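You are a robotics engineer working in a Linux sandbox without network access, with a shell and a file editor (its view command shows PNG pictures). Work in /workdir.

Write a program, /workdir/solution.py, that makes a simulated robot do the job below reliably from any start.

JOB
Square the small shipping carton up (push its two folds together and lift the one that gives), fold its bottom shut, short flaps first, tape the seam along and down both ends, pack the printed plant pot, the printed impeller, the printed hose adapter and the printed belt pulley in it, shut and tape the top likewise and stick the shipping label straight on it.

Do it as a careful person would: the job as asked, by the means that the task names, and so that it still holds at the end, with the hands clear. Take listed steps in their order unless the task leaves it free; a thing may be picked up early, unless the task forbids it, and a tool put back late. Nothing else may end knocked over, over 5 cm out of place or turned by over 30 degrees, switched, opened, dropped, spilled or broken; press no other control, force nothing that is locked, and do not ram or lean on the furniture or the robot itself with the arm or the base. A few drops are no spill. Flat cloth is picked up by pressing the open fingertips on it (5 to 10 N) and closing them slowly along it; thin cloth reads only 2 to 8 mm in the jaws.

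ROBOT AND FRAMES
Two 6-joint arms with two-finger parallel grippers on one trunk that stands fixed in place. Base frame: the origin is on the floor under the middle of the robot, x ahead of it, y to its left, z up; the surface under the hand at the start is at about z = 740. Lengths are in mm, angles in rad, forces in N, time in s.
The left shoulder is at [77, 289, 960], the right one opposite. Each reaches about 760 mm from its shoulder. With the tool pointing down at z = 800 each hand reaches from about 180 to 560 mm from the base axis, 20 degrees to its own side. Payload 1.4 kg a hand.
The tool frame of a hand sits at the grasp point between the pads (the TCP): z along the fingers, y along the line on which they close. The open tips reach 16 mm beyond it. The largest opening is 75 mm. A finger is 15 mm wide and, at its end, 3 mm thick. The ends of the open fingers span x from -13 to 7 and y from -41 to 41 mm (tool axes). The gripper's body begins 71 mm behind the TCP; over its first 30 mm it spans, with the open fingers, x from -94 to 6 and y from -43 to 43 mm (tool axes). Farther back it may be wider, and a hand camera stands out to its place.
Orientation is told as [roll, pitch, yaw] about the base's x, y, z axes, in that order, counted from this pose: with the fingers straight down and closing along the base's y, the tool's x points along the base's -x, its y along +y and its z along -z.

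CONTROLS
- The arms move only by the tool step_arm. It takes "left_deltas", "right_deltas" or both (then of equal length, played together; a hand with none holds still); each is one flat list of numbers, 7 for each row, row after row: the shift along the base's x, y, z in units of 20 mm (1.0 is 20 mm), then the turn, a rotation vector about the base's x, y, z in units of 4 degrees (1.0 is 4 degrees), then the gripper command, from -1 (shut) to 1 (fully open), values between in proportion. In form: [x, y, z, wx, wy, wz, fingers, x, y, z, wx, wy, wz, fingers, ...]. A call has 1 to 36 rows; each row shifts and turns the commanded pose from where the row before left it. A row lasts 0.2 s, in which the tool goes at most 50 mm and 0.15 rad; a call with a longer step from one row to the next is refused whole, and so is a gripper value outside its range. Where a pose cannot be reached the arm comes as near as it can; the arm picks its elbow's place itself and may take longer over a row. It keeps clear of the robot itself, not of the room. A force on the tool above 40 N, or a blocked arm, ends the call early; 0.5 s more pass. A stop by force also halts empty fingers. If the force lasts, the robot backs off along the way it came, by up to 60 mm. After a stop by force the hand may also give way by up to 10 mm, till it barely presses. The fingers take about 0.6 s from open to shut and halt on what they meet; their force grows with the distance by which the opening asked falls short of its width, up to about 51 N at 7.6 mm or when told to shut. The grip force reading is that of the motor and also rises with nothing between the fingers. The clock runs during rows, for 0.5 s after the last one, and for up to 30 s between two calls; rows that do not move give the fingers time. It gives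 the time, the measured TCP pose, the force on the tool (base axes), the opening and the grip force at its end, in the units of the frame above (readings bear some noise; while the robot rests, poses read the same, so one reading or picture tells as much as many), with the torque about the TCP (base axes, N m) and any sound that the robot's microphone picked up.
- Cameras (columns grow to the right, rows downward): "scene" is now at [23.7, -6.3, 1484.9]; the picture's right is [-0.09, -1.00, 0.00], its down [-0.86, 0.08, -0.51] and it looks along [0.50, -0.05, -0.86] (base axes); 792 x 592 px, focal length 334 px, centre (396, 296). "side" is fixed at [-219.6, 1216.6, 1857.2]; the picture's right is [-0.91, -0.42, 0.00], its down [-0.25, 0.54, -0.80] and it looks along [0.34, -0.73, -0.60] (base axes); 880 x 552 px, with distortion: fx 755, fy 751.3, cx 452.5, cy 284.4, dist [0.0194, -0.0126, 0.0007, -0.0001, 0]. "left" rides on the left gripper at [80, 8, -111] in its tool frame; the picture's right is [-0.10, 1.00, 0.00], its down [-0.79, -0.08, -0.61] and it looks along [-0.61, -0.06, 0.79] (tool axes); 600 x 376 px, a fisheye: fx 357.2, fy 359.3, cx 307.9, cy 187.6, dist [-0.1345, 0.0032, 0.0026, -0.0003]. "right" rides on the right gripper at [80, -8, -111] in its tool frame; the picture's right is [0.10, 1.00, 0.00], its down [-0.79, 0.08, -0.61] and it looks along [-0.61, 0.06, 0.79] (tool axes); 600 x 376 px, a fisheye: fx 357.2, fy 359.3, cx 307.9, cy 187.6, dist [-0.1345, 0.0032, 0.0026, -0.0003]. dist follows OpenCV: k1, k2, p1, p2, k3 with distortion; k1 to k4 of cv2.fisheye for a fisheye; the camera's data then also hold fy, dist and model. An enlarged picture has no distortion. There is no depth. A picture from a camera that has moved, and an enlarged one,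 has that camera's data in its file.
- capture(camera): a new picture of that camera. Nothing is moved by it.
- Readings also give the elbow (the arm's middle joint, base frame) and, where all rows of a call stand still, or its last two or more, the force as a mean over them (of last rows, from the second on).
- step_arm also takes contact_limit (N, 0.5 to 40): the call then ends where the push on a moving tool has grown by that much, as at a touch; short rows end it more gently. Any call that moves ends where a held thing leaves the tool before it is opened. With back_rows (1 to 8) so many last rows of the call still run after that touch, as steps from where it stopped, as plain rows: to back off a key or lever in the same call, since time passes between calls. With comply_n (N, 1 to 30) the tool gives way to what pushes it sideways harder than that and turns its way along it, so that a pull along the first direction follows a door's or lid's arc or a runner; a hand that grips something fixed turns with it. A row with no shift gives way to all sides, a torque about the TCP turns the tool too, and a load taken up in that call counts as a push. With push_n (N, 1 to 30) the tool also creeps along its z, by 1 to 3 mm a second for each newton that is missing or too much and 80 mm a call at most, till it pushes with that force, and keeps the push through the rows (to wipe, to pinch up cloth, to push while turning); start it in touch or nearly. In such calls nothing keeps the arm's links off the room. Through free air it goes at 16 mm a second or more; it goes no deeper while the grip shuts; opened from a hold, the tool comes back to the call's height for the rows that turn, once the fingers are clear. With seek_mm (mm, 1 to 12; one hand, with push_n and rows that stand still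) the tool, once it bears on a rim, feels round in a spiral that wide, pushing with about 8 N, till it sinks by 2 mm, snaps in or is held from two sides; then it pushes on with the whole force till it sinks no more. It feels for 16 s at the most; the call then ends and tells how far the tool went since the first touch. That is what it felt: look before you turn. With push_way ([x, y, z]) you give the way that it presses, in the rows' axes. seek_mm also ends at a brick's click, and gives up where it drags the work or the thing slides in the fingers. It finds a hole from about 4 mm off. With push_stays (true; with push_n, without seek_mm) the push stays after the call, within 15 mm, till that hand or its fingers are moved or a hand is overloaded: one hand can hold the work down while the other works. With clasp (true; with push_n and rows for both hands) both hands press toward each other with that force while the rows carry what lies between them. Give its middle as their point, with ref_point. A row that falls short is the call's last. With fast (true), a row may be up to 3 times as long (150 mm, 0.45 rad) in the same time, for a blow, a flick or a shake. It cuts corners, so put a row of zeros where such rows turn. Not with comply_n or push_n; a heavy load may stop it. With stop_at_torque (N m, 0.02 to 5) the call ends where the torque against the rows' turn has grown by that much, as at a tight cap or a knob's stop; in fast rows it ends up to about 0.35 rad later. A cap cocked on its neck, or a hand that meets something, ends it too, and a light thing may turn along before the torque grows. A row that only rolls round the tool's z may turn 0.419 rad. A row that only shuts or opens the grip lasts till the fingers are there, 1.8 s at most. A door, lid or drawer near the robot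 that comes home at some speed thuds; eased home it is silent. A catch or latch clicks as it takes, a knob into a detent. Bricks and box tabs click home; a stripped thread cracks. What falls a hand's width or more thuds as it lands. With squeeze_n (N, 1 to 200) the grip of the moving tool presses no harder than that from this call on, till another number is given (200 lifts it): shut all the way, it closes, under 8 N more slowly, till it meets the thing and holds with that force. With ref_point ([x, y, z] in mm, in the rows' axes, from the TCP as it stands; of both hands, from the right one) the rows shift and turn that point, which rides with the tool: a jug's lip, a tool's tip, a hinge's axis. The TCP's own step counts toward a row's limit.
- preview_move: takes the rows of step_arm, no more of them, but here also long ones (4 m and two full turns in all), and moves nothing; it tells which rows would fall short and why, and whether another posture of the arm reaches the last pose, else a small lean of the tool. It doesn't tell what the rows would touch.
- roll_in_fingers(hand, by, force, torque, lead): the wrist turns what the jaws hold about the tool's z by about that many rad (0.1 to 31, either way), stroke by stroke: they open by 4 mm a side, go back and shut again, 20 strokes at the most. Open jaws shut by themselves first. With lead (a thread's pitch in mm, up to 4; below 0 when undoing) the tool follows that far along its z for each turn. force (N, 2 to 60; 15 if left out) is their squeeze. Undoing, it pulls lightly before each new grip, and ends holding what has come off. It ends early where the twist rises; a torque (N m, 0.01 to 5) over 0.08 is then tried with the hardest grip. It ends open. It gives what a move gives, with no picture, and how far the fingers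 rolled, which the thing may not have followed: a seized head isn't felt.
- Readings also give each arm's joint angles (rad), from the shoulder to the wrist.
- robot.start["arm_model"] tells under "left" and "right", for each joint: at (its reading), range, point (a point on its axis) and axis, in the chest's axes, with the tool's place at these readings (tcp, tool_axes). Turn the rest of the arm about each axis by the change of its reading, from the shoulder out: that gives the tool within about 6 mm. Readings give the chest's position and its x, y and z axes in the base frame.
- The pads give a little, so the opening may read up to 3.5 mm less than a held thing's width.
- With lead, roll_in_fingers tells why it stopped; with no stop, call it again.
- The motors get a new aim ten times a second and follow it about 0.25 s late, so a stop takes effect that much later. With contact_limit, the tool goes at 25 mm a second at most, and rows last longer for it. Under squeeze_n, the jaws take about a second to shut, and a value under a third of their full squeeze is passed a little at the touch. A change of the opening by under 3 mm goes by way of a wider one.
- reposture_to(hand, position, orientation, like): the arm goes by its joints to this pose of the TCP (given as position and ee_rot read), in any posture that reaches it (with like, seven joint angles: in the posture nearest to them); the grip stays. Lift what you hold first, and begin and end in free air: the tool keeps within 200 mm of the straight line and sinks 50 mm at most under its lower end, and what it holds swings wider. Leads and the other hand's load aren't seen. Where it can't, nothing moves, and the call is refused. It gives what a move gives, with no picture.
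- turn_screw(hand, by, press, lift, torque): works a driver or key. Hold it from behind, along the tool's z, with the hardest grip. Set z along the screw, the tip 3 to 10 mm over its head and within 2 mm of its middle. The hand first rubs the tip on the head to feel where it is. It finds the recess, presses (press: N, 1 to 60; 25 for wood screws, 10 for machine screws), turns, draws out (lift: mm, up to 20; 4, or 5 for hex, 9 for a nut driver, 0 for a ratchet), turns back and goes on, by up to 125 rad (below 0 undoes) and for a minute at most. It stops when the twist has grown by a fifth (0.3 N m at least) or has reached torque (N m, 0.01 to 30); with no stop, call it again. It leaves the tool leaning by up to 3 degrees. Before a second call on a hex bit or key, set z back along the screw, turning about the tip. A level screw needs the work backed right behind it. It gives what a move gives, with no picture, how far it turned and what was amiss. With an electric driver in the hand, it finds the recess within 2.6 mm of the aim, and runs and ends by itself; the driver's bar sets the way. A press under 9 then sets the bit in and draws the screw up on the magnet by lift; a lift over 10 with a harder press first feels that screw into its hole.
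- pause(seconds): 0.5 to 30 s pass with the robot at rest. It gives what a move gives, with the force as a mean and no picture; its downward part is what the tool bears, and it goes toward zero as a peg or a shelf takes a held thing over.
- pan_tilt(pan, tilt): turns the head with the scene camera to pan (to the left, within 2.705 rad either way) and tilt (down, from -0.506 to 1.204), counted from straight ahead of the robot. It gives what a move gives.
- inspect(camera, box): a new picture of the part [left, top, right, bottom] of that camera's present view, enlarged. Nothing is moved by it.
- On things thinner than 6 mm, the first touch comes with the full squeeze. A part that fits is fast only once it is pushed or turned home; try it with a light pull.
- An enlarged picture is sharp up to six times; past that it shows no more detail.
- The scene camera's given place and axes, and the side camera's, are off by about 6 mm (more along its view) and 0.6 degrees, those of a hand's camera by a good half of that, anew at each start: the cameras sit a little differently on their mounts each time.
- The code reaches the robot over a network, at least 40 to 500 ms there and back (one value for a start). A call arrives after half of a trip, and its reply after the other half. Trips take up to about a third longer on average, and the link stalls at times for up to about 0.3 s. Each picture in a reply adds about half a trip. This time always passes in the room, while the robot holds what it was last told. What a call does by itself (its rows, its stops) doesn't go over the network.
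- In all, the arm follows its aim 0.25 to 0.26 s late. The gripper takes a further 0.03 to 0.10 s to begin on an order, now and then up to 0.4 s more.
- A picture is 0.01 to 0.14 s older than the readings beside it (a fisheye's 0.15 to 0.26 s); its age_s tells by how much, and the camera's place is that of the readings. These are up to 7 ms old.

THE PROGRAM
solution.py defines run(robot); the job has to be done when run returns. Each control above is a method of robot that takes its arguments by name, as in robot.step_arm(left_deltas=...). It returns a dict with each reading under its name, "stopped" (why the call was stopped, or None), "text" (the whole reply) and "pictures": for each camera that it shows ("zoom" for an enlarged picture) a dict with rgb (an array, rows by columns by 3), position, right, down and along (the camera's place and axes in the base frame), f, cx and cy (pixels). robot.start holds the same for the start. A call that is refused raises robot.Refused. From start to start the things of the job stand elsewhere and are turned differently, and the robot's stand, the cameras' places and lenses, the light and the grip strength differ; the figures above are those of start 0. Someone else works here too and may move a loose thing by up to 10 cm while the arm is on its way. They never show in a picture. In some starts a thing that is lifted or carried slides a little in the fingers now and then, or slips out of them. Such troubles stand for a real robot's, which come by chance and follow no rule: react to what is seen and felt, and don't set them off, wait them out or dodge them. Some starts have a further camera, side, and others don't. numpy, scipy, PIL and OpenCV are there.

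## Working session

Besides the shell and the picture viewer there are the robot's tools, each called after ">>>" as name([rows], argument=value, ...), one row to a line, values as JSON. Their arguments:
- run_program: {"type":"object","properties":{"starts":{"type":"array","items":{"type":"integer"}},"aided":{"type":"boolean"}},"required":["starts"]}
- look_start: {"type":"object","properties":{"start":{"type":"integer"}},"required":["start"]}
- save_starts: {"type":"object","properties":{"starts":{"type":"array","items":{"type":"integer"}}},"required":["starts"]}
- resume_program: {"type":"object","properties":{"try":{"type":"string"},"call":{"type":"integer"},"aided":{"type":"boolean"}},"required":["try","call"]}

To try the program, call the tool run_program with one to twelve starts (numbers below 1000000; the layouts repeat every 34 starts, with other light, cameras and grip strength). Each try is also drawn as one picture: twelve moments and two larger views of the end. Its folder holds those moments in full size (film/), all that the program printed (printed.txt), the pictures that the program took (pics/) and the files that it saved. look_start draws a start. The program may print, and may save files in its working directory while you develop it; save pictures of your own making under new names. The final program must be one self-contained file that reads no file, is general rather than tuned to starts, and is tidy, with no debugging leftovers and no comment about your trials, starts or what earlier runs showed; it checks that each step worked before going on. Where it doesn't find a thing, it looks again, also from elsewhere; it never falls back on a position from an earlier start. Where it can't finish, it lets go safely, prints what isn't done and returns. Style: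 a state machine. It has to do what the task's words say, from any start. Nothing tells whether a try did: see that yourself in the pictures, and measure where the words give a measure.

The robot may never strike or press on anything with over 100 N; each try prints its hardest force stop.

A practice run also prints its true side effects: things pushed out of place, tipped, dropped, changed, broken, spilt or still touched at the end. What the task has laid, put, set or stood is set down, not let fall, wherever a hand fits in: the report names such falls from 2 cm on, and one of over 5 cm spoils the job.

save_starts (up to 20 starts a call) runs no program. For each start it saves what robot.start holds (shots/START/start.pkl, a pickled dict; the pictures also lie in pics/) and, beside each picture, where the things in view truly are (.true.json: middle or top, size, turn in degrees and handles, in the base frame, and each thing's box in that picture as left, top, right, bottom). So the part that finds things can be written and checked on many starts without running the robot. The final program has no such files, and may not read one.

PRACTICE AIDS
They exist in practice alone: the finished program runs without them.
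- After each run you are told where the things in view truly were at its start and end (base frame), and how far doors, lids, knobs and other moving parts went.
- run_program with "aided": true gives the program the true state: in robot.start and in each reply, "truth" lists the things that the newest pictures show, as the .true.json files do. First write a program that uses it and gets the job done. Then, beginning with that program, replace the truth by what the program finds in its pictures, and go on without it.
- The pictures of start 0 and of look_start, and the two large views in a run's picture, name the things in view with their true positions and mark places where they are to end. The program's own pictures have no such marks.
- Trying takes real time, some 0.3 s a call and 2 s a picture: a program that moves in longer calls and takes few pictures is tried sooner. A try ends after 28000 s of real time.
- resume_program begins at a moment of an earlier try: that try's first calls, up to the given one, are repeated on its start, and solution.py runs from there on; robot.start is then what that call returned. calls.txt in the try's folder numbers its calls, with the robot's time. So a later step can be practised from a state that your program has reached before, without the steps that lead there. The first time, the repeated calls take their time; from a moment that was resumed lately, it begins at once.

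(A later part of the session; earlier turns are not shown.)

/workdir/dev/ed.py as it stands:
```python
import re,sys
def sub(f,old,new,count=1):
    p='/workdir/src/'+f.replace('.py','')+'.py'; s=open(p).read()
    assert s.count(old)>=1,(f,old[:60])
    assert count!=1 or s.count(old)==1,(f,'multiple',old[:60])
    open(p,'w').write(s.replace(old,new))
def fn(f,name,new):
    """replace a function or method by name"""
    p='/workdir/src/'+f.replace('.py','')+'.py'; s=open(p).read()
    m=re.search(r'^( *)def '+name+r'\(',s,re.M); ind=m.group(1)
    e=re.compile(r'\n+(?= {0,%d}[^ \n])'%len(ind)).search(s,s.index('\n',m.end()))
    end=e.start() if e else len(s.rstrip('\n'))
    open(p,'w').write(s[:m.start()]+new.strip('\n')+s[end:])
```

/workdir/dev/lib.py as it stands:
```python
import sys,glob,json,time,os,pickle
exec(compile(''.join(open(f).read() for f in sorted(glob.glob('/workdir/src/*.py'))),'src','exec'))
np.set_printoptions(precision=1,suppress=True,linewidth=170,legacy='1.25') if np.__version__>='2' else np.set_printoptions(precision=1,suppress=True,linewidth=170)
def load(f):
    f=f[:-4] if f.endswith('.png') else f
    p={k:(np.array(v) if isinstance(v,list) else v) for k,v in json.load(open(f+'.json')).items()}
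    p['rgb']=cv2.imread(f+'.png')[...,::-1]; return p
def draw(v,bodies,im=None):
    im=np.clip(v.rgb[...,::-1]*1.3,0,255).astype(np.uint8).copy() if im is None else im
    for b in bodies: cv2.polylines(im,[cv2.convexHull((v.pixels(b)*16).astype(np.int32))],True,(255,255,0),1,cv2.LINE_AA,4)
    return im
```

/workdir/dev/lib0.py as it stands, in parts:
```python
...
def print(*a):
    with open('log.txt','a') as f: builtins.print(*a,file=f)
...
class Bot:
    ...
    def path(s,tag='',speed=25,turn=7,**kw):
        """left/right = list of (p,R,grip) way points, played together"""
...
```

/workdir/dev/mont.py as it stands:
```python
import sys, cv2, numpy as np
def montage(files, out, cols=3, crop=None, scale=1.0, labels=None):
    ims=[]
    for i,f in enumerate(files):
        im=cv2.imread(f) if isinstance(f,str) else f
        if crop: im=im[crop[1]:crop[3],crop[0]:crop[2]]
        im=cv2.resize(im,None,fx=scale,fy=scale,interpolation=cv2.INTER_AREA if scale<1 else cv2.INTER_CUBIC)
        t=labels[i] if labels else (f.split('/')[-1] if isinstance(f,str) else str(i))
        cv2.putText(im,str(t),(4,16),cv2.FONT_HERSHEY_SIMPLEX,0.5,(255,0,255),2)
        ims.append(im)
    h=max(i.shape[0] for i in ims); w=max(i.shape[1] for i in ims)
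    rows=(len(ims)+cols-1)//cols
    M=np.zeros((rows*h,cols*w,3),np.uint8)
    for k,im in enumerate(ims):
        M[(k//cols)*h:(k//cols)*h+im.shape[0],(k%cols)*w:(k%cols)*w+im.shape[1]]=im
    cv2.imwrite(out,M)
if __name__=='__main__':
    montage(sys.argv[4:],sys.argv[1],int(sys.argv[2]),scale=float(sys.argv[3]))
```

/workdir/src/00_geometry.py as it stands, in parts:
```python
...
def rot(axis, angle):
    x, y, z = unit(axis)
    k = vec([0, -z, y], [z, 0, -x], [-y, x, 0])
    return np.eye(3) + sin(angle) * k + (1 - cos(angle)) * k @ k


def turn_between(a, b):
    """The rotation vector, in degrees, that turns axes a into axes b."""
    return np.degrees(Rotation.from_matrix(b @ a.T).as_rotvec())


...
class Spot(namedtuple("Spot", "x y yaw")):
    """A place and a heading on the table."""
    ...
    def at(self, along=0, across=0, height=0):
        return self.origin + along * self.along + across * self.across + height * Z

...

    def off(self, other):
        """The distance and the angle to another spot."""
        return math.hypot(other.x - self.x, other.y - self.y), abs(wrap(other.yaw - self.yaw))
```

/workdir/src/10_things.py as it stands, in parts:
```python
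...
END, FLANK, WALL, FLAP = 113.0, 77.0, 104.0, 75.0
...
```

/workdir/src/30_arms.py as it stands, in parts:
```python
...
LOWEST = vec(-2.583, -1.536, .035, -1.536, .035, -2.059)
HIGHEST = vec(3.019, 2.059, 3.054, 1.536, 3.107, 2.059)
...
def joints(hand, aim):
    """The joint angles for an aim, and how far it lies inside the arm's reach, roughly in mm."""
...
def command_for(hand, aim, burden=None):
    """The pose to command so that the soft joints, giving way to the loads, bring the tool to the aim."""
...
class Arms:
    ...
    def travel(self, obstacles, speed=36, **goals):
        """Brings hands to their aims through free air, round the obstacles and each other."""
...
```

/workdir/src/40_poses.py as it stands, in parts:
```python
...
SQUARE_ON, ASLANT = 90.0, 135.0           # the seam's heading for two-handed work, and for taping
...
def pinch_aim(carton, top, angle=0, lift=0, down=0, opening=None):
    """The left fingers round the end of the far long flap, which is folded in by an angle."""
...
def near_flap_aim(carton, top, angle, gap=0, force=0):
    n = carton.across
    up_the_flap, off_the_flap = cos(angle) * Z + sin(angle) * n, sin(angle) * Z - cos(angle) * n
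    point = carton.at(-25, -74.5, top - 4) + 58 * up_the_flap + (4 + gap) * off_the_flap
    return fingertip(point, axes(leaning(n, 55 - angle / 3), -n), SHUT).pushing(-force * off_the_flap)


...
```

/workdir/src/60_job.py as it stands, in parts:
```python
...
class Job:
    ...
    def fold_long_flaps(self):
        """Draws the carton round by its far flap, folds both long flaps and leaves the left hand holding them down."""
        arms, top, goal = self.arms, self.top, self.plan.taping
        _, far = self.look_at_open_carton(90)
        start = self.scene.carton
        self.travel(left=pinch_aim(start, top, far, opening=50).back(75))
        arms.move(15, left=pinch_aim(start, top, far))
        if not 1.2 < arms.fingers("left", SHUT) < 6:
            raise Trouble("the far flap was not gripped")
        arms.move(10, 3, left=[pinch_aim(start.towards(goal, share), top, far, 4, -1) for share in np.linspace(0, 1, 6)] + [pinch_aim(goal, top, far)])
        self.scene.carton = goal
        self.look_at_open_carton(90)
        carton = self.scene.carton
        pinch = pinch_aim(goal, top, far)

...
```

```bash
cd /workdir; grep plan runs/043_start0/log.txt; cat > /tmp/t.py <<'EOF'
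exec(open('/workdir/dev/lib.py').read())
for top in (181,108):
  for sp in (Spot(395,0,84),Spot(402,0,90),Spot(402,0,96),Spot(425,0,90),Spot(425,-40,90),Spot(450,-80,135)):
    for back in (0,40,75):
        q,sp_=joints('left',pinch_aim(sp,top,0).back(back)); print(top,sp,back,np.degrees(q).round(),round(sp_))
print(np.degrees(LOWEST),np.degrees(HIGHEST))
EOF
python3 /tmp/t.py
```

```text
plan 438,0,90 400,0,90 446,-80,135 371,-495,-130 bench 247,392,0 board 626,-40,5 mount [ 0.1 -2.  -8.5  0.2  0.   0.4]
181 Spot(x=395, y=0, yaw=84) 0 [ 13.  36.  72.  58.  29. -74.] 66
181 Spot(x=395, y=0, yaw=84) 40 [  9.  37.  65.  72.  28. -84.] 50
181 Spot(x=395, y=0, yaw=84) 75 [  5.  41.  56.  86.  28. -93.] 7
181 Spot(x=402, y=0, yaw=90) 0 [ 13.  29.  83.  45.  31. -64.] 92
181 Spot(x=402, y=0, yaw=90) 40 [  8.  30.  78.  58.  29. -73.] 78
181 Spot(x=402, y=0, yaw=90) 75 [  4.  31.  71.  71.  28. -82.] 61
181 Spot(x=402, y=0, yaw=96) 0 [ 12.  22.  94.  32.  33. -55.] 109
181 Spot(x=402, y=0, yaw=96) 40 [  8.  21.  91.  44.  31. -63.] 101
181 Spot(x=402, y=0, yaw=96) 75 [  3.  21.  86.  56.  29. -71.] 95
181 Spot(x=425, y=0, yaw=90) 0 [ 12.  35.  74.  49.  30. -66.] 70
181 Spot(x=425, y=0, yaw=90) 40 [  8.  36.  68.  62.  29. -74.] 57
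181 Spot(x=425, y=0, yaw=90) 75 [  4.  37.  61.  75.  28. -82.] 43
181 Spot(x=425, y=-40, yaw=90) 0 [ 17.  35.  74.  42.  32. -57.] 70
181 Spot(x=425, y=-40, yaw=90) 40 [ 13.  35.  70.  53.  31. -64.] 62
181 Spot(x=425, y=-40, yaw=90) 75 [  9.  35.  65.  64.  29. -72.] 51
181 Spot(x=450, y=-80, yaw=135) 0 [ 31.   7. 121.  -9.  78.  -6.] 190
181 Spot(x=450, y=-80, yaw=135) 40 [ 30.  -2. 125.  -5.  77.  -7.] 173
181 Spot(x=450, y=-80, yaw=135) 75 [ 28. -10. 128.   0.  75.  -8.] 163
108 Spot(x=395, y=0, yaw=84) 0 [ 13.  39.  84.  44.  29. -74.] 93
108 Spot(x=395, y=0, yaw=84) 40 [  9.  39.  78.  57.  28. -84.] 79
108 Spot(x=395, y=0, yaw=84) 75 [  5.  41.  72.  69.  28. -93.] 65
108 Spot(x=402, y=0, yaw=90) 0 [ 13.  34.  93.  30.  31. -64.] 100
108 Spot(x=402, y=0, yaw=90) 40 [  8.  33.  90.  43.  29. -73.] 94
108 Spot(x=402, y=0, yaw=90) 75 [  4.  33.  85.  55.  28. -82.] 92
108 Spot(x=402, y=0, yaw=96) 0 [ 12.  28. 104.  17.  33. -55.] 109
108 Spot(x=402, y=0, yaw=96) 40 [  8.  25. 102.  29.  31. -63.] 101
108 Spot(x=402, y=0, yaw=96) 75 [  3.  24.  99.  40.  29. -71.] 95
108 Spot(x=425, y=0, yaw=90) 0 [ 12.  39.  85.  35.  30. -66.] 96
108 Spot(x=425, y=0, yaw=90) 40 [  8.  38.  81.  47.  29. -74.] 87
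108 Spot(x=425, y=0, yaw=90) 75 [  4.  38.  76.  59.  28. -82.] 75
108 Spot(x=425, y=-40, yaw=90) 0 [ 17.  39.  85.  27.  32. -57.] 96
108 Spot(x=425, y=-40, yaw=90) 40 [ 13.  37.  83.  37.  31. -64.] 91
108 Spot(x=425, y=-40, yaw=90) 75 [  9.  37.  79.  48.  29. -72.] 82
108 Spot(x=450, y=-80, yaw=135) 0 [ 31.  16. 129. -27.  78.  -6.] 161
108 Spot(x=450, y=-80, yaw=135) 40 [ 30.   7. 135. -23.  77.  -7.] 138
108 Spot(x=450, y=-80, yaw=135) 75 [ 28.  -2. 140. -19.  75.  -8.] 122
[-148.  -88.    2.  -88.    2. -118.] [173. 118. 175.  88. 178. 118.]
```

```bash
cd /workdir; cat > /tmp/e.py <<'EOF'
import sys; sys.path.insert(0,'/workdir/dev')
from ed import *
sub('00_geometry','''    def off(self, other):''','''    def turned(self, angle, about):
        return Spot(*(about + rot(Z, angle) @ (self.origin - about))[:2], self.yaw + angle)

    def off(self, other):''')
sub('60_job','''        start = self.scene.carton
        self.travel(left=pinch_aim(start, top, far, opening=50).back(75))''','''        start = self.scene.carton
        start = start.turned(max(0, SQUARE_ON + 2 - start.yaw), start.at(80, FLANK))
        self.travel(left=pinch_aim(start, top, far, opening=50).back(70))''')
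EOF
python3 /tmp/e.py; ./mk turn_back
```

```text
00:57:54
```

>>> resume_program(try="runs/050_start0", call=109, aided=true)

```text
start 0: the program ran to its end; ended at 357 s after 61 calls; force stops 0; side effects: order box is still touched; order gun is still touched; order box back bottom is still touched; picture: runs/051_start0/film.png
truly, at the start (base frame, mm): small shipping carton middle [407.0, -21.0, 742.0], turned -72.0 degrees; printed plant pot middle [387.0, 366.0, 764.0], turned 66.0 degrees; small shipping carton inside top [364.0, -34.0, 818.0], turned -72.0 degrees; printed impeller middle [389.0, 205.0, 753.0], turned 149.0 degrees; printed hose adapter middle [301.0, -304.0, 759.0], turned -127.0 degrees; printed belt pulley middle [286.0, -426.0, 751.0], turned -105.0 degrees; shipping label middle [524.0, 278.0, 815.0], turned -57.0 degrees; small shipping carton back bottom flap middle [368.0, -191.0, 751.0], turned to 0.0 degrees (shut 90.0, open 0.0); small shipping carton front bottom flap middle [322.0, -48.0, 742.0], turned to 0.0 degrees (shut 90.0, open 0.0); small shipping carton left bottom flap middle [315.0, -13.0, 748.0], turned to 0.0 degrees (shut 90.0, open 0.0); small shipping carton back wall middle [453.0, -163.0, 751.0], turned to 178.0 degrees (shut 90.0, open 0.0); small shipping carton left wall middle [396.0, 13.0, 748.0], turned to 2.0 degrees (shut 90.0, open 0.0); small shipping carton left top flap middle [477.0, 39.0, 748.0], turned to 0.0 degrees (shut 90.0, open 0.0); small shipping carton back top flap middle [537.0, -136.0, 751.0], turned to 0.0 degrees (shut 90.0, open 0.0); small shipping carton front top flap middle [491.0, 7.0, 742.0], turned to 0.0 degrees (shut 90.0, open 0.0);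 label feeder middle [546.0, 292.0, 777.0], turned -57.0 degrees
truly, at the end (base frame, mm): small shipping carton middle [232.0, 13.0, 866.0], turned -50.0 degrees; printed plant pot middle [387.0, 366.0, 764.0], turned 66.0 degrees; small shipping carton inside top [291.0, 62.0, 911.0], turned -50.0 degrees; printed impeller middle [397.0, 237.0, 753.0], turned 123.0 degrees; printed hose adapter middle [292.0, -328.0, 759.0], turned -133.0 degrees; printed belt pulley middle [286.0, -426.0, 751.0], turned -105.0 degrees; shipping label middle [524.0, 278.0, 815.0], turned -57.0 degrees; red tape gun middle [273.0, 34.0, 1050.0], turned -39.0 degrees; small shipping carton right wall middle [361.0, -20.0, 866.0], turned to 92.4 degrees (shut 90.0, open 0.0); small shipping carton right bottom flap middle [335.0, 8.0, 913.0], turned to 89.9 degrees (shut 90.0, open 0.0); small shipping carton front bottom flap middle [225.0, 7.0, 954.0], turned to -13.6 degrees (shut 90.0, open 0.0); small shipping carton back wall middle [345.0, 117.0, 866.0], turned to 87.6 degrees (shut 90.0, open 0.0); small shipping carton right top flap middle [361.0, -20.0, 782.0], turned to -0.0 degrees (shut 90.0, open 0.0); small shipping carton back bottom flap middle [327.0, 102.0, 947.0], turned to 38.7 degrees (shut 90.0, open 0.0); small shipping carton left bottom flap middle [242.0, 123.0, 907.0], turned to 99.4 degrees (shut 90.0, open 0.0); small shipping carton back top flap middle [345.0, 117.0, 778.0], turned to -0.1 degrees (shut 90.0, open 0.0)
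truly, parts that move: small shipping carton back bottom flap turns from 90 (shut) to 0 (open) degrees: 0 at the start, -1.5 to 66.8 on the way, 38.7 at the end; small shipping carton front bottom flap turns from 90 (shut) to 0 (open) degrees: 0 at the start, -29.2 to 0 on the way, -13.6 at the end; small shipping carton left bottom flap turns from 90 (shut) to 0 (open) degrees: 0 at the start, 0 to 103.9 on the way, 99.4 at the end; small shipping carton back wall turns from 90 (shut) to 0 (open) degrees: 178 at the start, 87.6 to 178 on the way, 87.6 at the end; small shipping carton left wall turns from 90 (shut) to 0 (open) degrees: 2 at the start, 2 to 92.2 on the way, 89.3 at the end; small shipping carton left top flap turns from 90 (shut) to 0 (open) degrees: 0 at the start, 0 to 0.4 on the way, 0.3 at the end; small shipping carton back top flap turns from 90 (shut) to 0 (open) degrees: 0 at the start, -1.9 to 1.8 on the way, -0.1 at the end; small shipping carton front top flap turns from 90 (shut) to 0 (open) degrees: 0 at the start, -14.2 to 1.5 on the way, 1.5 at the end
```

```bash
cd /workdir; ./lg 051
```

```text
=== /workdir/runs/051_start0
resumed /workdir/runs/050_start0/snap_109_fold_long_flaps.pkl 0.2 fold_long_flaps
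== fold_long_flaps call 109
   > fit_carton #110 395,0,84 [ 0.6 -2.3] q0.98 | C 320,6,866 y-96.0 t90 in 396,-3,911 bb=-1 fb=-1 lb=100 lw=92 rb=90 rw=92
#111 224s fold_long_:347 tra |l 478,121,992 e-1,1,0 F-1,0,0 w50.2
#112 225s fold_long_:348 fol |l 481,58,963 e1,0,4 F8,1,2 w50.2
#113 227s fold_long_:349 fin |l 479,57,960 e-1,-1,1 F-2,1,0 w2.8
#114 231s fold_long_:351 fol |l 455,20,962 e2,0,3 F-2,1,0 w2.5
   > fit_carton #115 449,-77,136 [ 0.2 -2.6] q0.97 | C 392,-129,867 y-44.0 t90 in 446,-74,911 bb=-1 bt=1 bw=92 fb=-1 lb=99 lt=0 lw=87 rb=90 rw=87
#116 234s fold_long_:362 tra |r 384,-179,976 e-1,0,1 F-1,0,0 w0.0
#117 241s fold_long_:363 fol |l 450,14,960 e-4,-6,1 F-3,0,3 w2.8 |r 426,-123,884 e-29,-17,-37 F-1,-1,1 w0.0
#118 247s fold_long_:365 fol |l 423,-15,949 e-1,-8,22 F-7,7,20 w3.5
#120 254s fold_long_:368 fol |l 431,-5,950 e-1,-5,3 F-1,-1,-2 w2.5
#121 255s fold_long_:369 fin |l 432,-4,950 e0,-4,3 F-1,0,-1 w21.8
#122 257s fold_long_:370 fol |l 368,26,971 e1,-2,-1 F4,-2,-4 w21.5
#123 261s fold_long_:372 tra |l 405,-20,1000 e-2,0,3 F-10,7,-5 w59.5
#124 262s fold_long_:373 fol |l 407,-21,965 e1,-1,-2 F4,-4,3 w59.5
#125 267s fold_long_:374 fol |l 400,-7,921 e2,21,-2 F5,-1,13 w43.8
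#126 269s fold_long_:377 fol |l 399,-7,916 e1,21,-7 F-3,3,18 w43.2 |r 454,-113,914 e-1,-7,-11 F9,2,0 w0.0
#127 270s fold_long_:378 fol |r 430,-134,977 e2,1,-4 F-2,0,-3 w0.0
#128 273s fold_long_:380 tra |r 394,-297,1218 e0,3,-2 F-1,3,-3 w0.0
== tape call 128
   > fit_carton #129 435,-93,142 [] q0.96 | C 383,-151,867 y-38.0 t90 in 431,-91,911 bb=37 bt=-1 bw=92 fb=-13 lb=99 lt=0 lw=87 rb=90 rw=87
   > fit_carton #129 434,-93,142 [] q0.96 | C 383,-151,867 y-38.0 t90 in 431,-91,911 bb=37 bt=-1 bw=92 fb=-13 lb=99 lt=0 lw=87 rb=90 rw=87
   > find_gun #130 370,-504,-127 | None
   > find_gun #131 370,-503,-128 | None
#132 278s reach_roun:121 tra |r 382,-460,818 e2,2,2 F7,-2,-1 w60.0
   > refine_gun #134 362,-502,-129 from 370,-503,-128 | 371,-505,769 y-127.0 t0
#135 280s reach_roun:132 rea |r 377,-462,765 e2,0,1 F-4,1,3 w60.0
#136 282s reach_roun:133 tou |r 377,-462,745 e2,0,1 F0,0,1 w60.0
#137 283s reach_roun:133 tou |r 377,-461,743 e3,1,8 F-7,2,6 w60.0
#138 284s reach_roun:134 rea |r 373,-460,751 e-2,2,-5 F2,0,-2 w60.0
   > refine_gun #140 366,-502,-131 from 364,-503,-128 | 371,-505,769 y-127.0 t0
#141 286s reach_roun:140 rea |r 380,-462,755 e2,-1,2 F-6,2,2 w60.0
#142 287s reach_roun:141 set |r 379,-461,754 e3,0,2 F0,0,0 w60.0
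#143 288s take_gun:325 fin |r 379,-461,754 e2,-1,2 F2,-1,0 w22.0
#144 291s take_gun:328 tak |r 375,-462,830 e-3,-1,1 F0,1,-6 w22.0
#145 297s tape:400 tra |r 625,-217,1046 e-2,2,9 F-11,2,-6 w22.0
#147 299s tape:402 tou |r 601,-199,1044 e0,0,7 F12,-2,-2 w22.0
#148 300s tape:402 tou |r 597,-196,1044 e3,-2,7 F7,-2,-3 w22.0
#149 301s tape:402 tou |r 596,-194,1046 e4,-4,9 F10,-3,-4 w22.0
#150 304s tape:403 tap |l 403,-5,916 e5,23,-7 F-1,1,20 w43.2 |r 593,-191,1044 e-5,5,7 F4,-4,-2 w22.0
#151 306s tape:404 tap |r 591,-194,1065 e-8,3,-8 F-2,-4,-8 w22.0
#152 309s tape:405 tap |l 406,-3,915 e8,26,-8 F1,0,19 w43.5 |r 603,-199,1082 e-3,3,9 F-3,1,-5 w22.0
#153 311s tape:406 tap |r 583,-183,1118 e1,0,9 F7,-1,-2 w22.0
#154 313s tape:407 tou |r 583,-184,1101 e1,0,10 F3,-2,-3 w22.0
#155 317s tape:408 tap |r 558,-176,1079 e26,-31,-20 F6,-4,-2 w22.0
#156 321s tape:409 tap |l 368,-2,985 e1,2,-6 F-4,3,-4 w43.0
#157 324s tape:410 tra |l 395,299,1218 e1,-1,-2 F3,-2,4 w43.0
#159 334s tape:411 tap |r 359,-21,1068 e0,-13,-48 F4,-1,-6 w22.0
   > view #160 C 247,5,867 y-38.0 t87 in 289,66,916 bb=32 bw=91 fb=-13 lb=99 lw=88 rb=90 rt=0 rw=88
#162 343s tape:413 tap |r 232,95,1042 e1,2,10 F0,-3,-2 w21.8
#163 346s tape:414 tra |l 429,10,955 e5,3,5 F0,2,3 w0.0
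#164 349s tape:415 tou |l 437,-16,920 e5,1,6 F-6,5,1 w0.0
#165 349s tape:415 tou |l 438,-17,918 e6,-1,8 F5,-1,2 w0.0
#166 352s tape:417 tap |l 437,-1,895 e5,15,-23 F3,1,9 w0.0
#167 353s tape:418 tou |r 249,83,1043 e1,4,11 F0,2,-4 w21.8
#168 354s tape:418 tou |r 255,78,1042 e2,3,10 F0,4,-4 w21.8
#169 355s tape:418 tou |r 261,73,1042 e2,3,10 F-1,2,-5 w21.8
#170 357s tape:418 tou |r 268,69,1042 e3,4,10 F-1,3,-4 w21.8
== EXC ne 1264, in run
<run_path>.Trouble: nothing was felt where it should be
```

```bash
cd /workdir; ls runs/051_start0/film; python3 dev/mont.py view/a.png 3 0.8 runs/051_start0/film/0[0-5]*.png; grep -n "near\|def " dev/e7.py | head -60
```

```text
00_179s.png
01_189s.png
02_199s.png
03_224s.png
04_242s.png
05_255s.png
06_269s.png
07_274s.png
08_289s.png
09_322s.png
10_342s.png
11_357s.png
1:def run(robot):
8:    def L(a,z,d,F=(0,0,0)): return loaded('left',tip(P(a,z,d),RL),RL,A(F),P(a,z,d))
9:    def Rr(a,z,d,F=(0,0,0)): return loaded('right',tip(P(a,z,d),RR),RR,A(F),P(a,z,d))
10:    def look(): b.zoom('scene',P(30,800),300,'z'); b.carton()
19:    def arc(a):
31:    def clasp(h,c,u,s,gap,F,beta=62,th0=25,axle=(-10,15)):
38:    def both(c,u,s,gap,F): return {h:clasp(h,c,u,s,gap,F) for h in ('left','right')}
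39:    def seq(l): return {h:[w[h] for w in l] for h in ('left','right')}
44:    def hz(s): a=math.radians(90*s); return 740+77*math.cos(a)+127*math.sin(a)
51:    def sf(h,ang,r=55,gap=0,F=1.5,tilt=30):
56:    def bs(*a,**k): return {h:sf(h,*a,**k) for h in ('left','right')}
57:    def lk(): b.zoom('scene',c+880*Z,260,'z'); b.carton()
69:    def pinch(c,t,sg,a,back=0,F=0,g=None,psi=62,r=50,s=80,dz=0):
80:    def push(a,F=7,gap=0,r=58,s=-25):
84:    def duo(a,F,gap=0):
100:    def hold(z,F,g,s=70,d=0,Fs=()): P=c+s*t+z*Z+d*n; return loads('left',tip(P,RH),RH,(-F*Z,P),*Fs)+(g,)
110:    def grasp(al,flip,gx): return A(gx,-17,-4),frame(A(math.sin(math.radians(al)),0,-math.cos(math.radians(al))),y=(0,-1 if flip else 1,0))
111:    def at(O,Rg,G,g=None): return O+Rg@G[0],Rg@G[1],g
130:    def gun(s,h,lam,F=(0,0,0),d=0):
```

View /workdir/view/a.png

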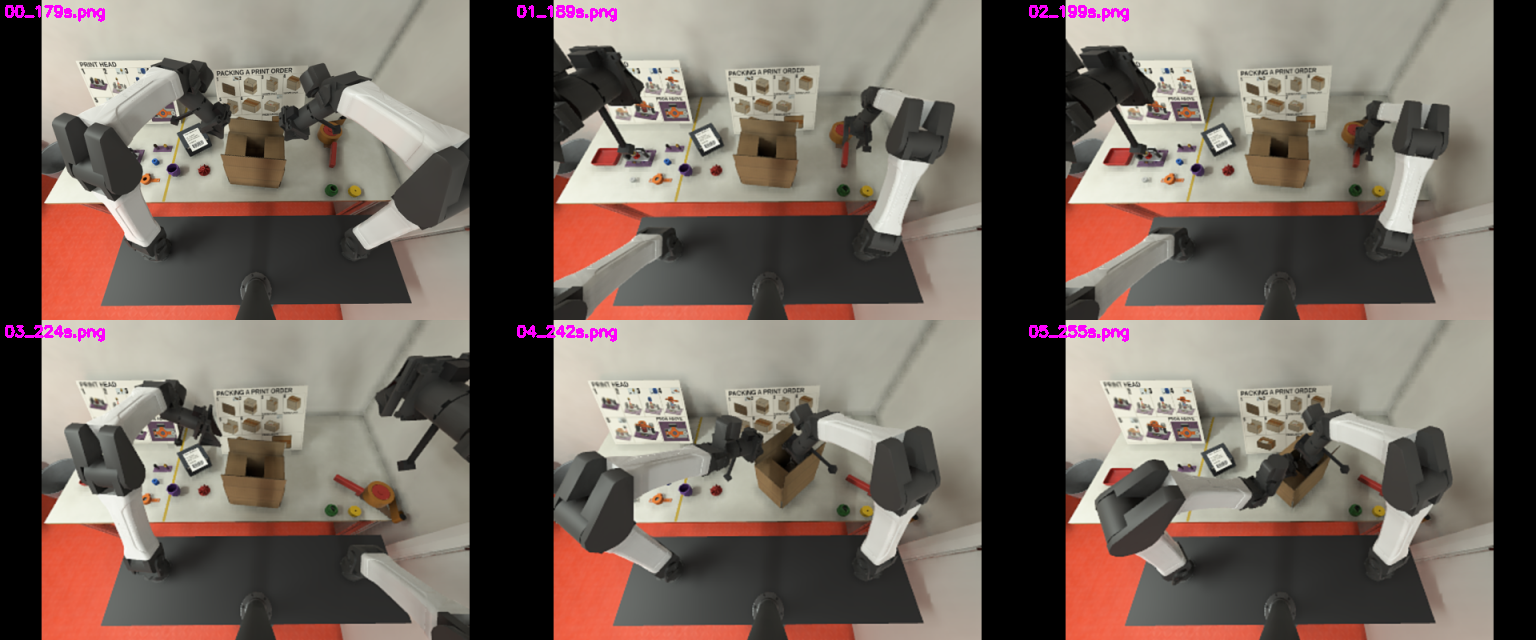

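```bash
cd /workdir; sed -n 60,108p dev/e7.py; cat > /tmp/t.py <<'EOF'
exec(open('/workdir/dev/lib.py').read())
c=Spot(449,-77,136)
for a,F in ((0,0),(0,7),(20,7),(40,7),(80,7),(90,11)):
    aim=near_flap_aim(c,181,a,0,F); cm=command_for('right',aim)
    loc=lambda p:np.array([(p-c.origin)@c.along,(p-c.origin)@c.across,p[2]-740-181])
    print(a,F,loc(aim.tip),loc(cm.tip),np.degrees(joints('right',aim)[0]).round(),turn_between(aim.axes,cm.axes))
EOF
python3 /tmp/t.py; grep -n -i "flap" start0/pics/000_scene.true.json | head -3
```

```text
    for top in (60,90,120,150):
        b.path('fold',**seq([bs(a,tilt=max(25,50-a/3)) for a in range(0 if top==60 else top-90,top+1,15)]),speed=10); lk()
        b.path('back',**seq([bs(a,F=0,tilt=max(25,50-a/3)) for a in range(top-15,top-91,-15) if a>=0]),speed=15); lk()
    b.path('fold',**seq([bs(a,tilt=25) for a in range(75,151,15)]),speed=10); lk(); b.r.pause(seconds=15); lk()
    b.path('back',**seq([bs(a,F=0,tilt=25) for a in range(135,59,-15)]),speed=15); lk()
    b.path('fold',**seq([bs(a,r=48,F=4,tilt=min(25,8+(165-a)/3)) for a in range(75,166,15)]),speed=10); lk()
    b.path('back',**seq([bs(a,r=48,F=0,tilt=min(25,8+(165-a)/3)) for a in range(150,59,-15)]),speed=15); lk()
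    b.path('up',**seq([bs(30,gap=40,F=0,tilt=45)]))
    H=921; AWAY=(A(230,-430,1000),DOWN,1)
    def pinch(c,t,sg,a,back=0,F=0,g=None,psi=62,r=50,s=80,dz=0):
        o=sg*np.cross(t,Z); a=math.radians(a); d=math.cos(a)*Z-math.sin(a)*o; ps=math.radians(psi)
        R=frame(-math.sin(ps)*t-math.cos(ps)*d,x=-math.sin(ps)*d+math.cos(ps)*t)
        return loads('left',c+(917+dz)*Z+74.5*o+r*d+s*t-back*R[:,2],R,(-F*Z,c+30*t))+(g,)
    c,u,v=box(b); t=-u
    b.swing('pre',left=pinch(c,t,1,0,90,g=.3),right=AWAY); lk()
    b.go('in',left=pinch(c,t,1,0),speed=15); b.cap('left')
    b.go('grip',left=(None,None,-1)); lk()
    c1=A(450,-70,0); t1=rot(Z,120)@X
    b.path('turn',left=[pinch(c+(c1-c)*k,unit(t+(t1-t)*k),1,0,F=-1 if k<1 else 0,dz=4 if k<1 else 0) for k in (0,.3,.6,.99,1)],speed=10,turn=3); c=c1; t=t1; lk()
    n=np.cross(t,Z)
    def push(a,F=7,gap=0,r=58,s=-25):
        tl=math.radians(55-a/3); a=math.radians(a); d=math.cos(a)*Z+math.sin(a)*n; m=-math.cos(a)*n+math.sin(a)*Z
        R=frame(-math.cos(tl)*Z+math.sin(tl)*n,x=-n); P=c+917*Z-74.5*n+r*d+(4+gap)*m+s*t
        return P,R,-F*m
    def duo(a,F,gap=0):
        P,R,f=push(a,F,gap); p,RL,_=pinch(c,t,1,0)
        p,RL=pinch0
        return dict(right=loads('right',tip(P,R),R,(f,P))+(-1,),left=loads('left',p,RL,(-(f@n)*n,P),(-5*Z,c+30*t))+(-1,))
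    pinch0=pinch(c,t,1,0)[:2]
    b.swing('pre',right=duo(0,0,50)['right'])
    b.go('touch',**duo(0,0),speed=10)
    b.path('push',**seq([duo(a,7) for a in (0,10,20,30)]),speed=8,turn=4); lk()
    b.path('push',**seq([duo(a,7) for a in (40,50,60)]),speed=8,turn=4); lk()
    b.path('push',**seq([duo(a,7) for a in (70,80)]+[duo(90,11)]),speed=8,turn=4); lk()
    b.path('roll',left=[pinch(c,t,1,a,F=5) for a in (0,12,25,40)],speed=8,turn=4); lk()
    b.path('roll',left=[pinch(c,t,1,a,F=5) for a in (52,65,76)],speed=8,turn=4); lk(); b.r.pause(seconds=4)
    b.path('back',left=[pinch(c,t,1,60,F=3),pinch(c,t,1,45)],speed=8,turn=4)
    b.go('open',left=(None,None,-.4))
    b.go('out',left=pinch(c,t,1,45,80),speed=15); lk()
    RH=frame(-math.cos(math.radians(27))*Z-math.sin(math.radians(27))*t,x=-Z)
    def hold(z,F,g,s=70,d=0,Fs=()): P=c+s*t+z*Z+d*n; return loads('left',tip(P,RH),RH,(-F*Z,P),*Fs)+(g,)
    b.swing('hold',left=hold(1000,0,.6,130,10))
    b.path('hold',left=[hold(995,0,.6,d=12),hold(965,0,.6,d=12)]); lk()
    b.path('hold',left=[hold(955,5,.6,d=8),hold(945,7,.6,d=3),hold(935,8,.4),hold(H+2,11,.15)],speed=6); lk()
    P,R,f=push(90,0)
    b.go('hand over',left=hold(H+2,20,.15),right=(tip(P,R)+4*Z,R),speed=8)
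    b.go('up',right=(tip(P,R)+60*Z-40*n,R)); lk()
    b.swing('away',right=AWAY); lk()
    b.cap('scene'); g=b.truth.get('red tape gun',dict(centre=[555,-353],yaw=-5)); print(g)
0 0 [-25.  -78.5  54. ] [-25.  -78.5  54. ] [ 13. -11. 127.  13.  63. -21.] [-0.  0.  0.]
0 7 [-25.  -78.5  54. ] [-27.1 -55.2  81.3] [ 13. -11. 127.  13.  63. -21.] [ 2.8 -6.8  2.4]
20 7 [-25.  -58.4  51.9] [-24.7 -39.   63.4] [ 17.  -3. 117.  22.  68. -21.] [ 2.3 -4.   1.8]
40 7 [-25.  -40.3  43. ] [-22.4 -29.   38.9] [ 20.   5. 107.  30.  73. -20.] [ 1.2 -1.   1.2]
80 7 [-25.  -18.1  10. ] [-19.1 -31.7 -14.1] [ 24.  20.  90.  43.  80. -20.] [-2.1  4.4  0. ]
90 11 [-25.  -16.5   0. ] [-14.7 -49.3 -39. ] [ 24.  24.  87.  46.  81. -20.] [-4.7  8.6 -0.3]grep: start0/pics/000_scene.true.json: No such file or directory
```

```bash
cd /workdir; for f in $(grep -l "^push\|push " runs/0[23]*/printed.txt runs/0[23]*/log.txt 2>/dev/null| tail -2); do echo $f; grep -A1 "push\|roll\|hold\|hand over" $f | cut -c1-230 | head -50; done
```

```text
runs/031_start8/log.txt
#9 [18] push | r 445,-292,758 e 3,-13,-2 r -2,-1,0 F -7,0,0 w0.0 
#10 [25] arc | r 423,-148,887 e 5,-11,-3 r -3,-1,0 F -5,-3,-2 w0.0 
--
#85 [187] push | l 477,34,968 e 54,10,42 r -2,-13,6 F 10,2,4 w2.9 | r 414,-122,982 e -10,-8,-3 r -2,2,0 F -7,-5,1 w0.0 
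   carton: =([388, -107, 872], -60, 92) bb=4.3 bw=92.6 fb=27.7 ft=0.2 lb=97.3 lt=-0 lw=87.4 rb=96.9 rw=87.4
#87 [190] push | l 477,35,968 e 39,0,41 r -3,-11,3 F 8,0,5 w2.9 | r 431,-111,960 e 0,-2,14 r 0,-1,0 F -10,-5,3 w0.0 
   carton: =([388, -107, 866], -60, 90) bb=2 bw=92.6 fb=57.7 ft=0.2 lb=97.3 lt=-0 lw=87.4 rb=96.9 rw=87.4
#89 [193] push | l 479,37,967 e 17,-14,37 r -4,-7,-2 F 6,-1,5 w2.7 | r 439,-106,935 e 26,13,38 r 4,-8,0 F 0,-1,12 w0.0 
   carton: =([387, -107, 866], -60, 90) bb=1.2 bw=92.6 fb=90.5 ft=0.5 lb=97.3 lw=87.4 rb=96.9 rt=-0 rw=87.4
#91 [196] roll | l 451,22,959 e 23,-16,53 r -7,-8,0 F 6,-6,6 w2.7 
   carton: =([387, -107, 866], -60, 90) bb=39.9 bw=92.2 fb=90.5 ft=0.8 lb=97.3 lt=-0 lw=87.8 rb=96.8 rw=87.8
#93 [200] roll | l 436,14,934 e 15,-9,54 r -10,-6,1 F 0,1,14 w2.7 
   carton: =([387, -107, 866], -60, 90) bb=73.9 bw=91.7 fb=90.6 ft=0 lb=97.3 lt=-0 lw=88.3 rb=96.8 rw=88.3
--
#100 [215] hold | l 390,55,1013 e 0,1,-1 r 0,0,0 F -6,3,-4 w59.5 
#101 [217] hold | l 424,4,978 e 3,1,-1 r 0,0,0 F 5,-4,3 w59.7 
   carton: =([387, -107, 866], -60, 90) bb=43.5 bw=91.7 fb=90.6 ft=0.1 lb=97.3 lw=88.3 rb=96.8 rt=-0 rw=88.3
#103 [222] hold | l 419,5,939 e 32,-16,45 r -6,-10,0 F 4,-2,13 w42.8 
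   carton: =([385, -108, 866], -60, 90) bb=88.2 bw=91.7 fb=90.6 ft=1.8 lb=97.3 lt=-0 lw=88.3 rb=96.8 rw=88.3
#105 [224] hand over | l 417,6,936 e 53,-36,71 r -12,-15,-1 F -3,5,18 w42.8 | r 443,-104,938 e 1,-1,-1 r 0,0,0 F -8,-4,-3 w0.0 
#106 [226] up | r 410,-121,991 e 2,2,-4 r 0,0,0 F -1,-1,-1 w0.0 
--
     roller [-147.8    2.8  -44.5] 
#131 [278] press | l 418,4,936 e 36,-14,68 r -7,-11,1 F -1,4,20 w42.8 | r 557,-248,1048 e 25,-40,-17 r -7,-3,-9 F 7,-6,-1 w21.9 
--
#132 [280] roll | r 556,-248,1075 e 25,-40,-23 r -7,-3,-8 F 10,-8,-6 w21.9 
     ! heard: rip
     roller [-123.6    0.5  -14.2] 
#133 [283] off | l 415,6,934 e 50,-34,70 r -12,-14,0 F 1,1,20 w42.8 | r 560,-253,1084 e -3,3,-37 r 1,7,0 F -2,0,-9 w21.9 
--
     roller [-106.     2.8   17. ] 
#135 [289] press | r 545,-230,1096 e 0,3,0 r 2,1,0 F -9,0,-3 w21.9 
--
     roller [-106.3   -2.     5.2] 
#137 [292] roll | r 518,-179,1099 e 5,0,5 r 1,-1,0 F 5,-1,4 w21.9 
     ! heard: rip, rip
     roller [-51.7   2.9   6.5] 
#139 [297] let go | l 394,30,1000 e 1,0,-5 r 0,0,0 F 1,-1,-2 w42.8 
--
     roller [-42.4   5.5  29.7] 
   carton: =([384, -109, 866], -60, 90) bb=90.6 bw=91.4 fb=90.8 lb=100.6 rb=96.8 rw=88.6
#145 [317] roll | r 400,24,1118 e 6,-1,13 r 3,-2,-1 F -2,-2,0 w21.9 
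     ! heard: rip, rip, rip
     roller [94.4  2.9 10.1] 
   carton: =([385, -108, 866], -60, 90) bb=90.6 bw=91.4 fb=90.7 lb=99.3 lw=88.6 rb=96.8
--
     roller [142.6   2.6  -6.3] 
#149 [329] over | l 470,137,1028 e 1,2,0 r 0,0,1 F -12,-1,-6 w0.0 
--
#151 [333] hold | l 469,37,938 e 28,-15,70 r -10,-9,-2 F 4,-1,4 w0.0 
runs/039_start8/log.txt
#9 [18] push | r 445,-292,758 e 3,-13,-2 r -2,-1,0 F -7,0,0 w0.0 
#10 [25] arc | r 423,-148,887 e 5,-11,-3 r -3,-1,0 F -5,-3,-2 w0.0 
--
#85 [187] push | l 477,34,968 e 54,10,42 r -2,-13,6 F 10,2,4 w2.9 | r 414,-122,982 e -10,-8,-3 r -2,2,0 F -7,-5,1 w0.0 
   carton: =([388, -107, 872], -60, 92) bb=4.3 bw=92.6 fb=27.7 ft=0.2 lb=97.3 lt=-0 lw=87.4 rb=96.9 rw=87.4
#87 [190] push | l 477,35,968 e 39,0,41 r -3,-11,3 F 8,0,5 w2.9 | r 431,-111,960 e 0,-2,14 r 0,-1,0 F -10,-5,3 w0.0 
   carton: =([388, -107, 866], -60, 90) bb=2 bw=92.6 fb=57.7 ft=0.2 lb=97.3 lt=-0 lw=87.4 rb=96.9 rw=87.4
#89 [193] push | l 479,37,967 e 17,-14,37 r -4,-7,-2 F 6,-1,5 w2.7 | r 439,-106,935 e 26,13,38 r 4,-8,0 F 0,-1,12 w0.0 
   carton: =([387, -107, 866], -60, 90) bb=1.2 bw=92.6 fb=90.5 ft=0.5 lb=97.3 lw=87.4 rb=96.9 rt=-0 rw=87.4
#91 [196] roll | l 451,22,959 e 23,-16,53 r -7,-8,0 F 6,-6,6 w2.7 
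   carton: =([387, -107, 866], -60, 90) bb=39.9 bw=92.2 fb=90.5 ft=0.8 lb=97.3 lt=-0 lw=87.8 rb=96.8 rw=87.8
#93 [200] roll | l 436,14,934 e 15,-9,54 r -10,-6,1 F 0,1,14 w2.7 
   carton: =([387, -107, 866], -60, 90) bb=73.9 bw=91.7 fb=90.6 ft=0 lb=97.3 lt=-0 lw=88.3 rb=96.8 rw=88.3
--
#100 [215] hold | l 390,55,1013 e 0,1,-1 r 0,0,0 F -6,3,-4 w59.5 
#101 [217] hold | l 424,4,978 e 3,1,-1 r 0,0,0 F 5,-4,3 w59.7 
   carton: =([387, -107, 866], -60, 90) bb=43.5 bw=91.7 fb=90.6 ft=0.1 lb=97.3 lw=88.3 rb=96.8 rt=-0 rw=88.3
#103 [222] hold | l 419,5,939 e 32,-16,45 r -6,-10,0 F 4,-2,13 w42.8 
   carton: =([385, -108, 866], -60, 90) bb=88.2 bw=91.7 fb=90.6 ft=1.8 lb=97.3 lt=-0 lw=88.3 rb=96.8 rw=88.3
#105 [224] hand over | l 417,6,936 e 53,-36,71 r -12,-15,-1 F -3,5,18 w42.8 | r 443,-104,938 e 1,-1,-1 r 0,0,0 F -8,-4,-3 w0.0 
#106 [226] up | r 410,-121,991 e 2,2,-4 r 0,0,0 F -1,-1,-1 w0.0 
--
     roller [-147.8    2.8  -44.5] 
#131 [278] press | l 418,4,936 e 36,-14,68 r -7,-11,1 F -1,4,20 w42.8 | r 557,-248,1048 e 25,-40,-17 r -7,-3,-9 F 7,-6,-1 w21.9 
--
#132 [280] roll | r 556,-248,1075 e 25,-40,-23 r -7,-3,-8 F 10,-8,-6 w21.9 
     ! heard: rip
     roller [-123.6    0.5  -14.2] 
#133 [283] off | l 415,6,934 e 50,-34,70 r -12,-14,0 F 1,1,20 w42.8 | r 560,-253,1084 e -3,3,-37 r 1,7,0 F -2,0,-9 w21.9 
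--
     roller [-106.     2.8   17. ] 
#135 [289] press | r 545,-230,1096 e 0,3,0 r 2,1,0 F -9,0,-3 w21.9 
--
     roller [-106.3   -2.     5.2] 
#137 [292] roll | r 518,-179,1099 e 5,0,5 r 1,-1,0 F 5,-1,4 w21.9 
     ! heard: rip, rip
     roller [-51.7   2.9   6.5] 
#139 [297] let go | l 394,30,1000 e 1,0,-5 r 0,0,0 F 1,-1,-2 w42.8 
--
     roller [-42.4   5.5  29.7] 
   carton: =([384, -109, 866], -60, 90) bb=90.6 bw=91.4 fb=90.8 lb=100.6 rb=96.8 rw=88.6
#145 [317] roll | r 400,24,1118 e 6,-1,13 r 3,-2,-1 F -2,-2,0 w21.9 
     ! heard: rip, rip, rip
     roller [94.4  2.9 10.1] 
   carton: =([385, -108, 866], -60, 90) bb=90.6 bw=91.4 fb=90.7 lb=99.3 lw=88.6 rb=96.8
--
     roller [142.6   2.6  -6.3] 
#149 [330] tilt | r 315,173,1034 e 4,2,-27 r -2,2,1 F -1,-10,-4 w21.9 
     roller [139.    0.8 -10.3] 
#150 [333] over | l 462,143,1016 e 0,2,-1 r 0,0,1 F -9,-1,-4 w0.0 
```

```bash
cd /workdir; ls runs/051_start0/pics | grep png; python3 dev/mont.py view/a.png 2 1 $(ls runs/051_start0/pics/*zoom.png | tail -4)
```

```text
142_zoom.png
148_zoom.png
165_zoom.png
166_scene.png
167_zoom.png
170_zoom.png
176_zoom.png
183_zoom.png
199_zoom.png
```

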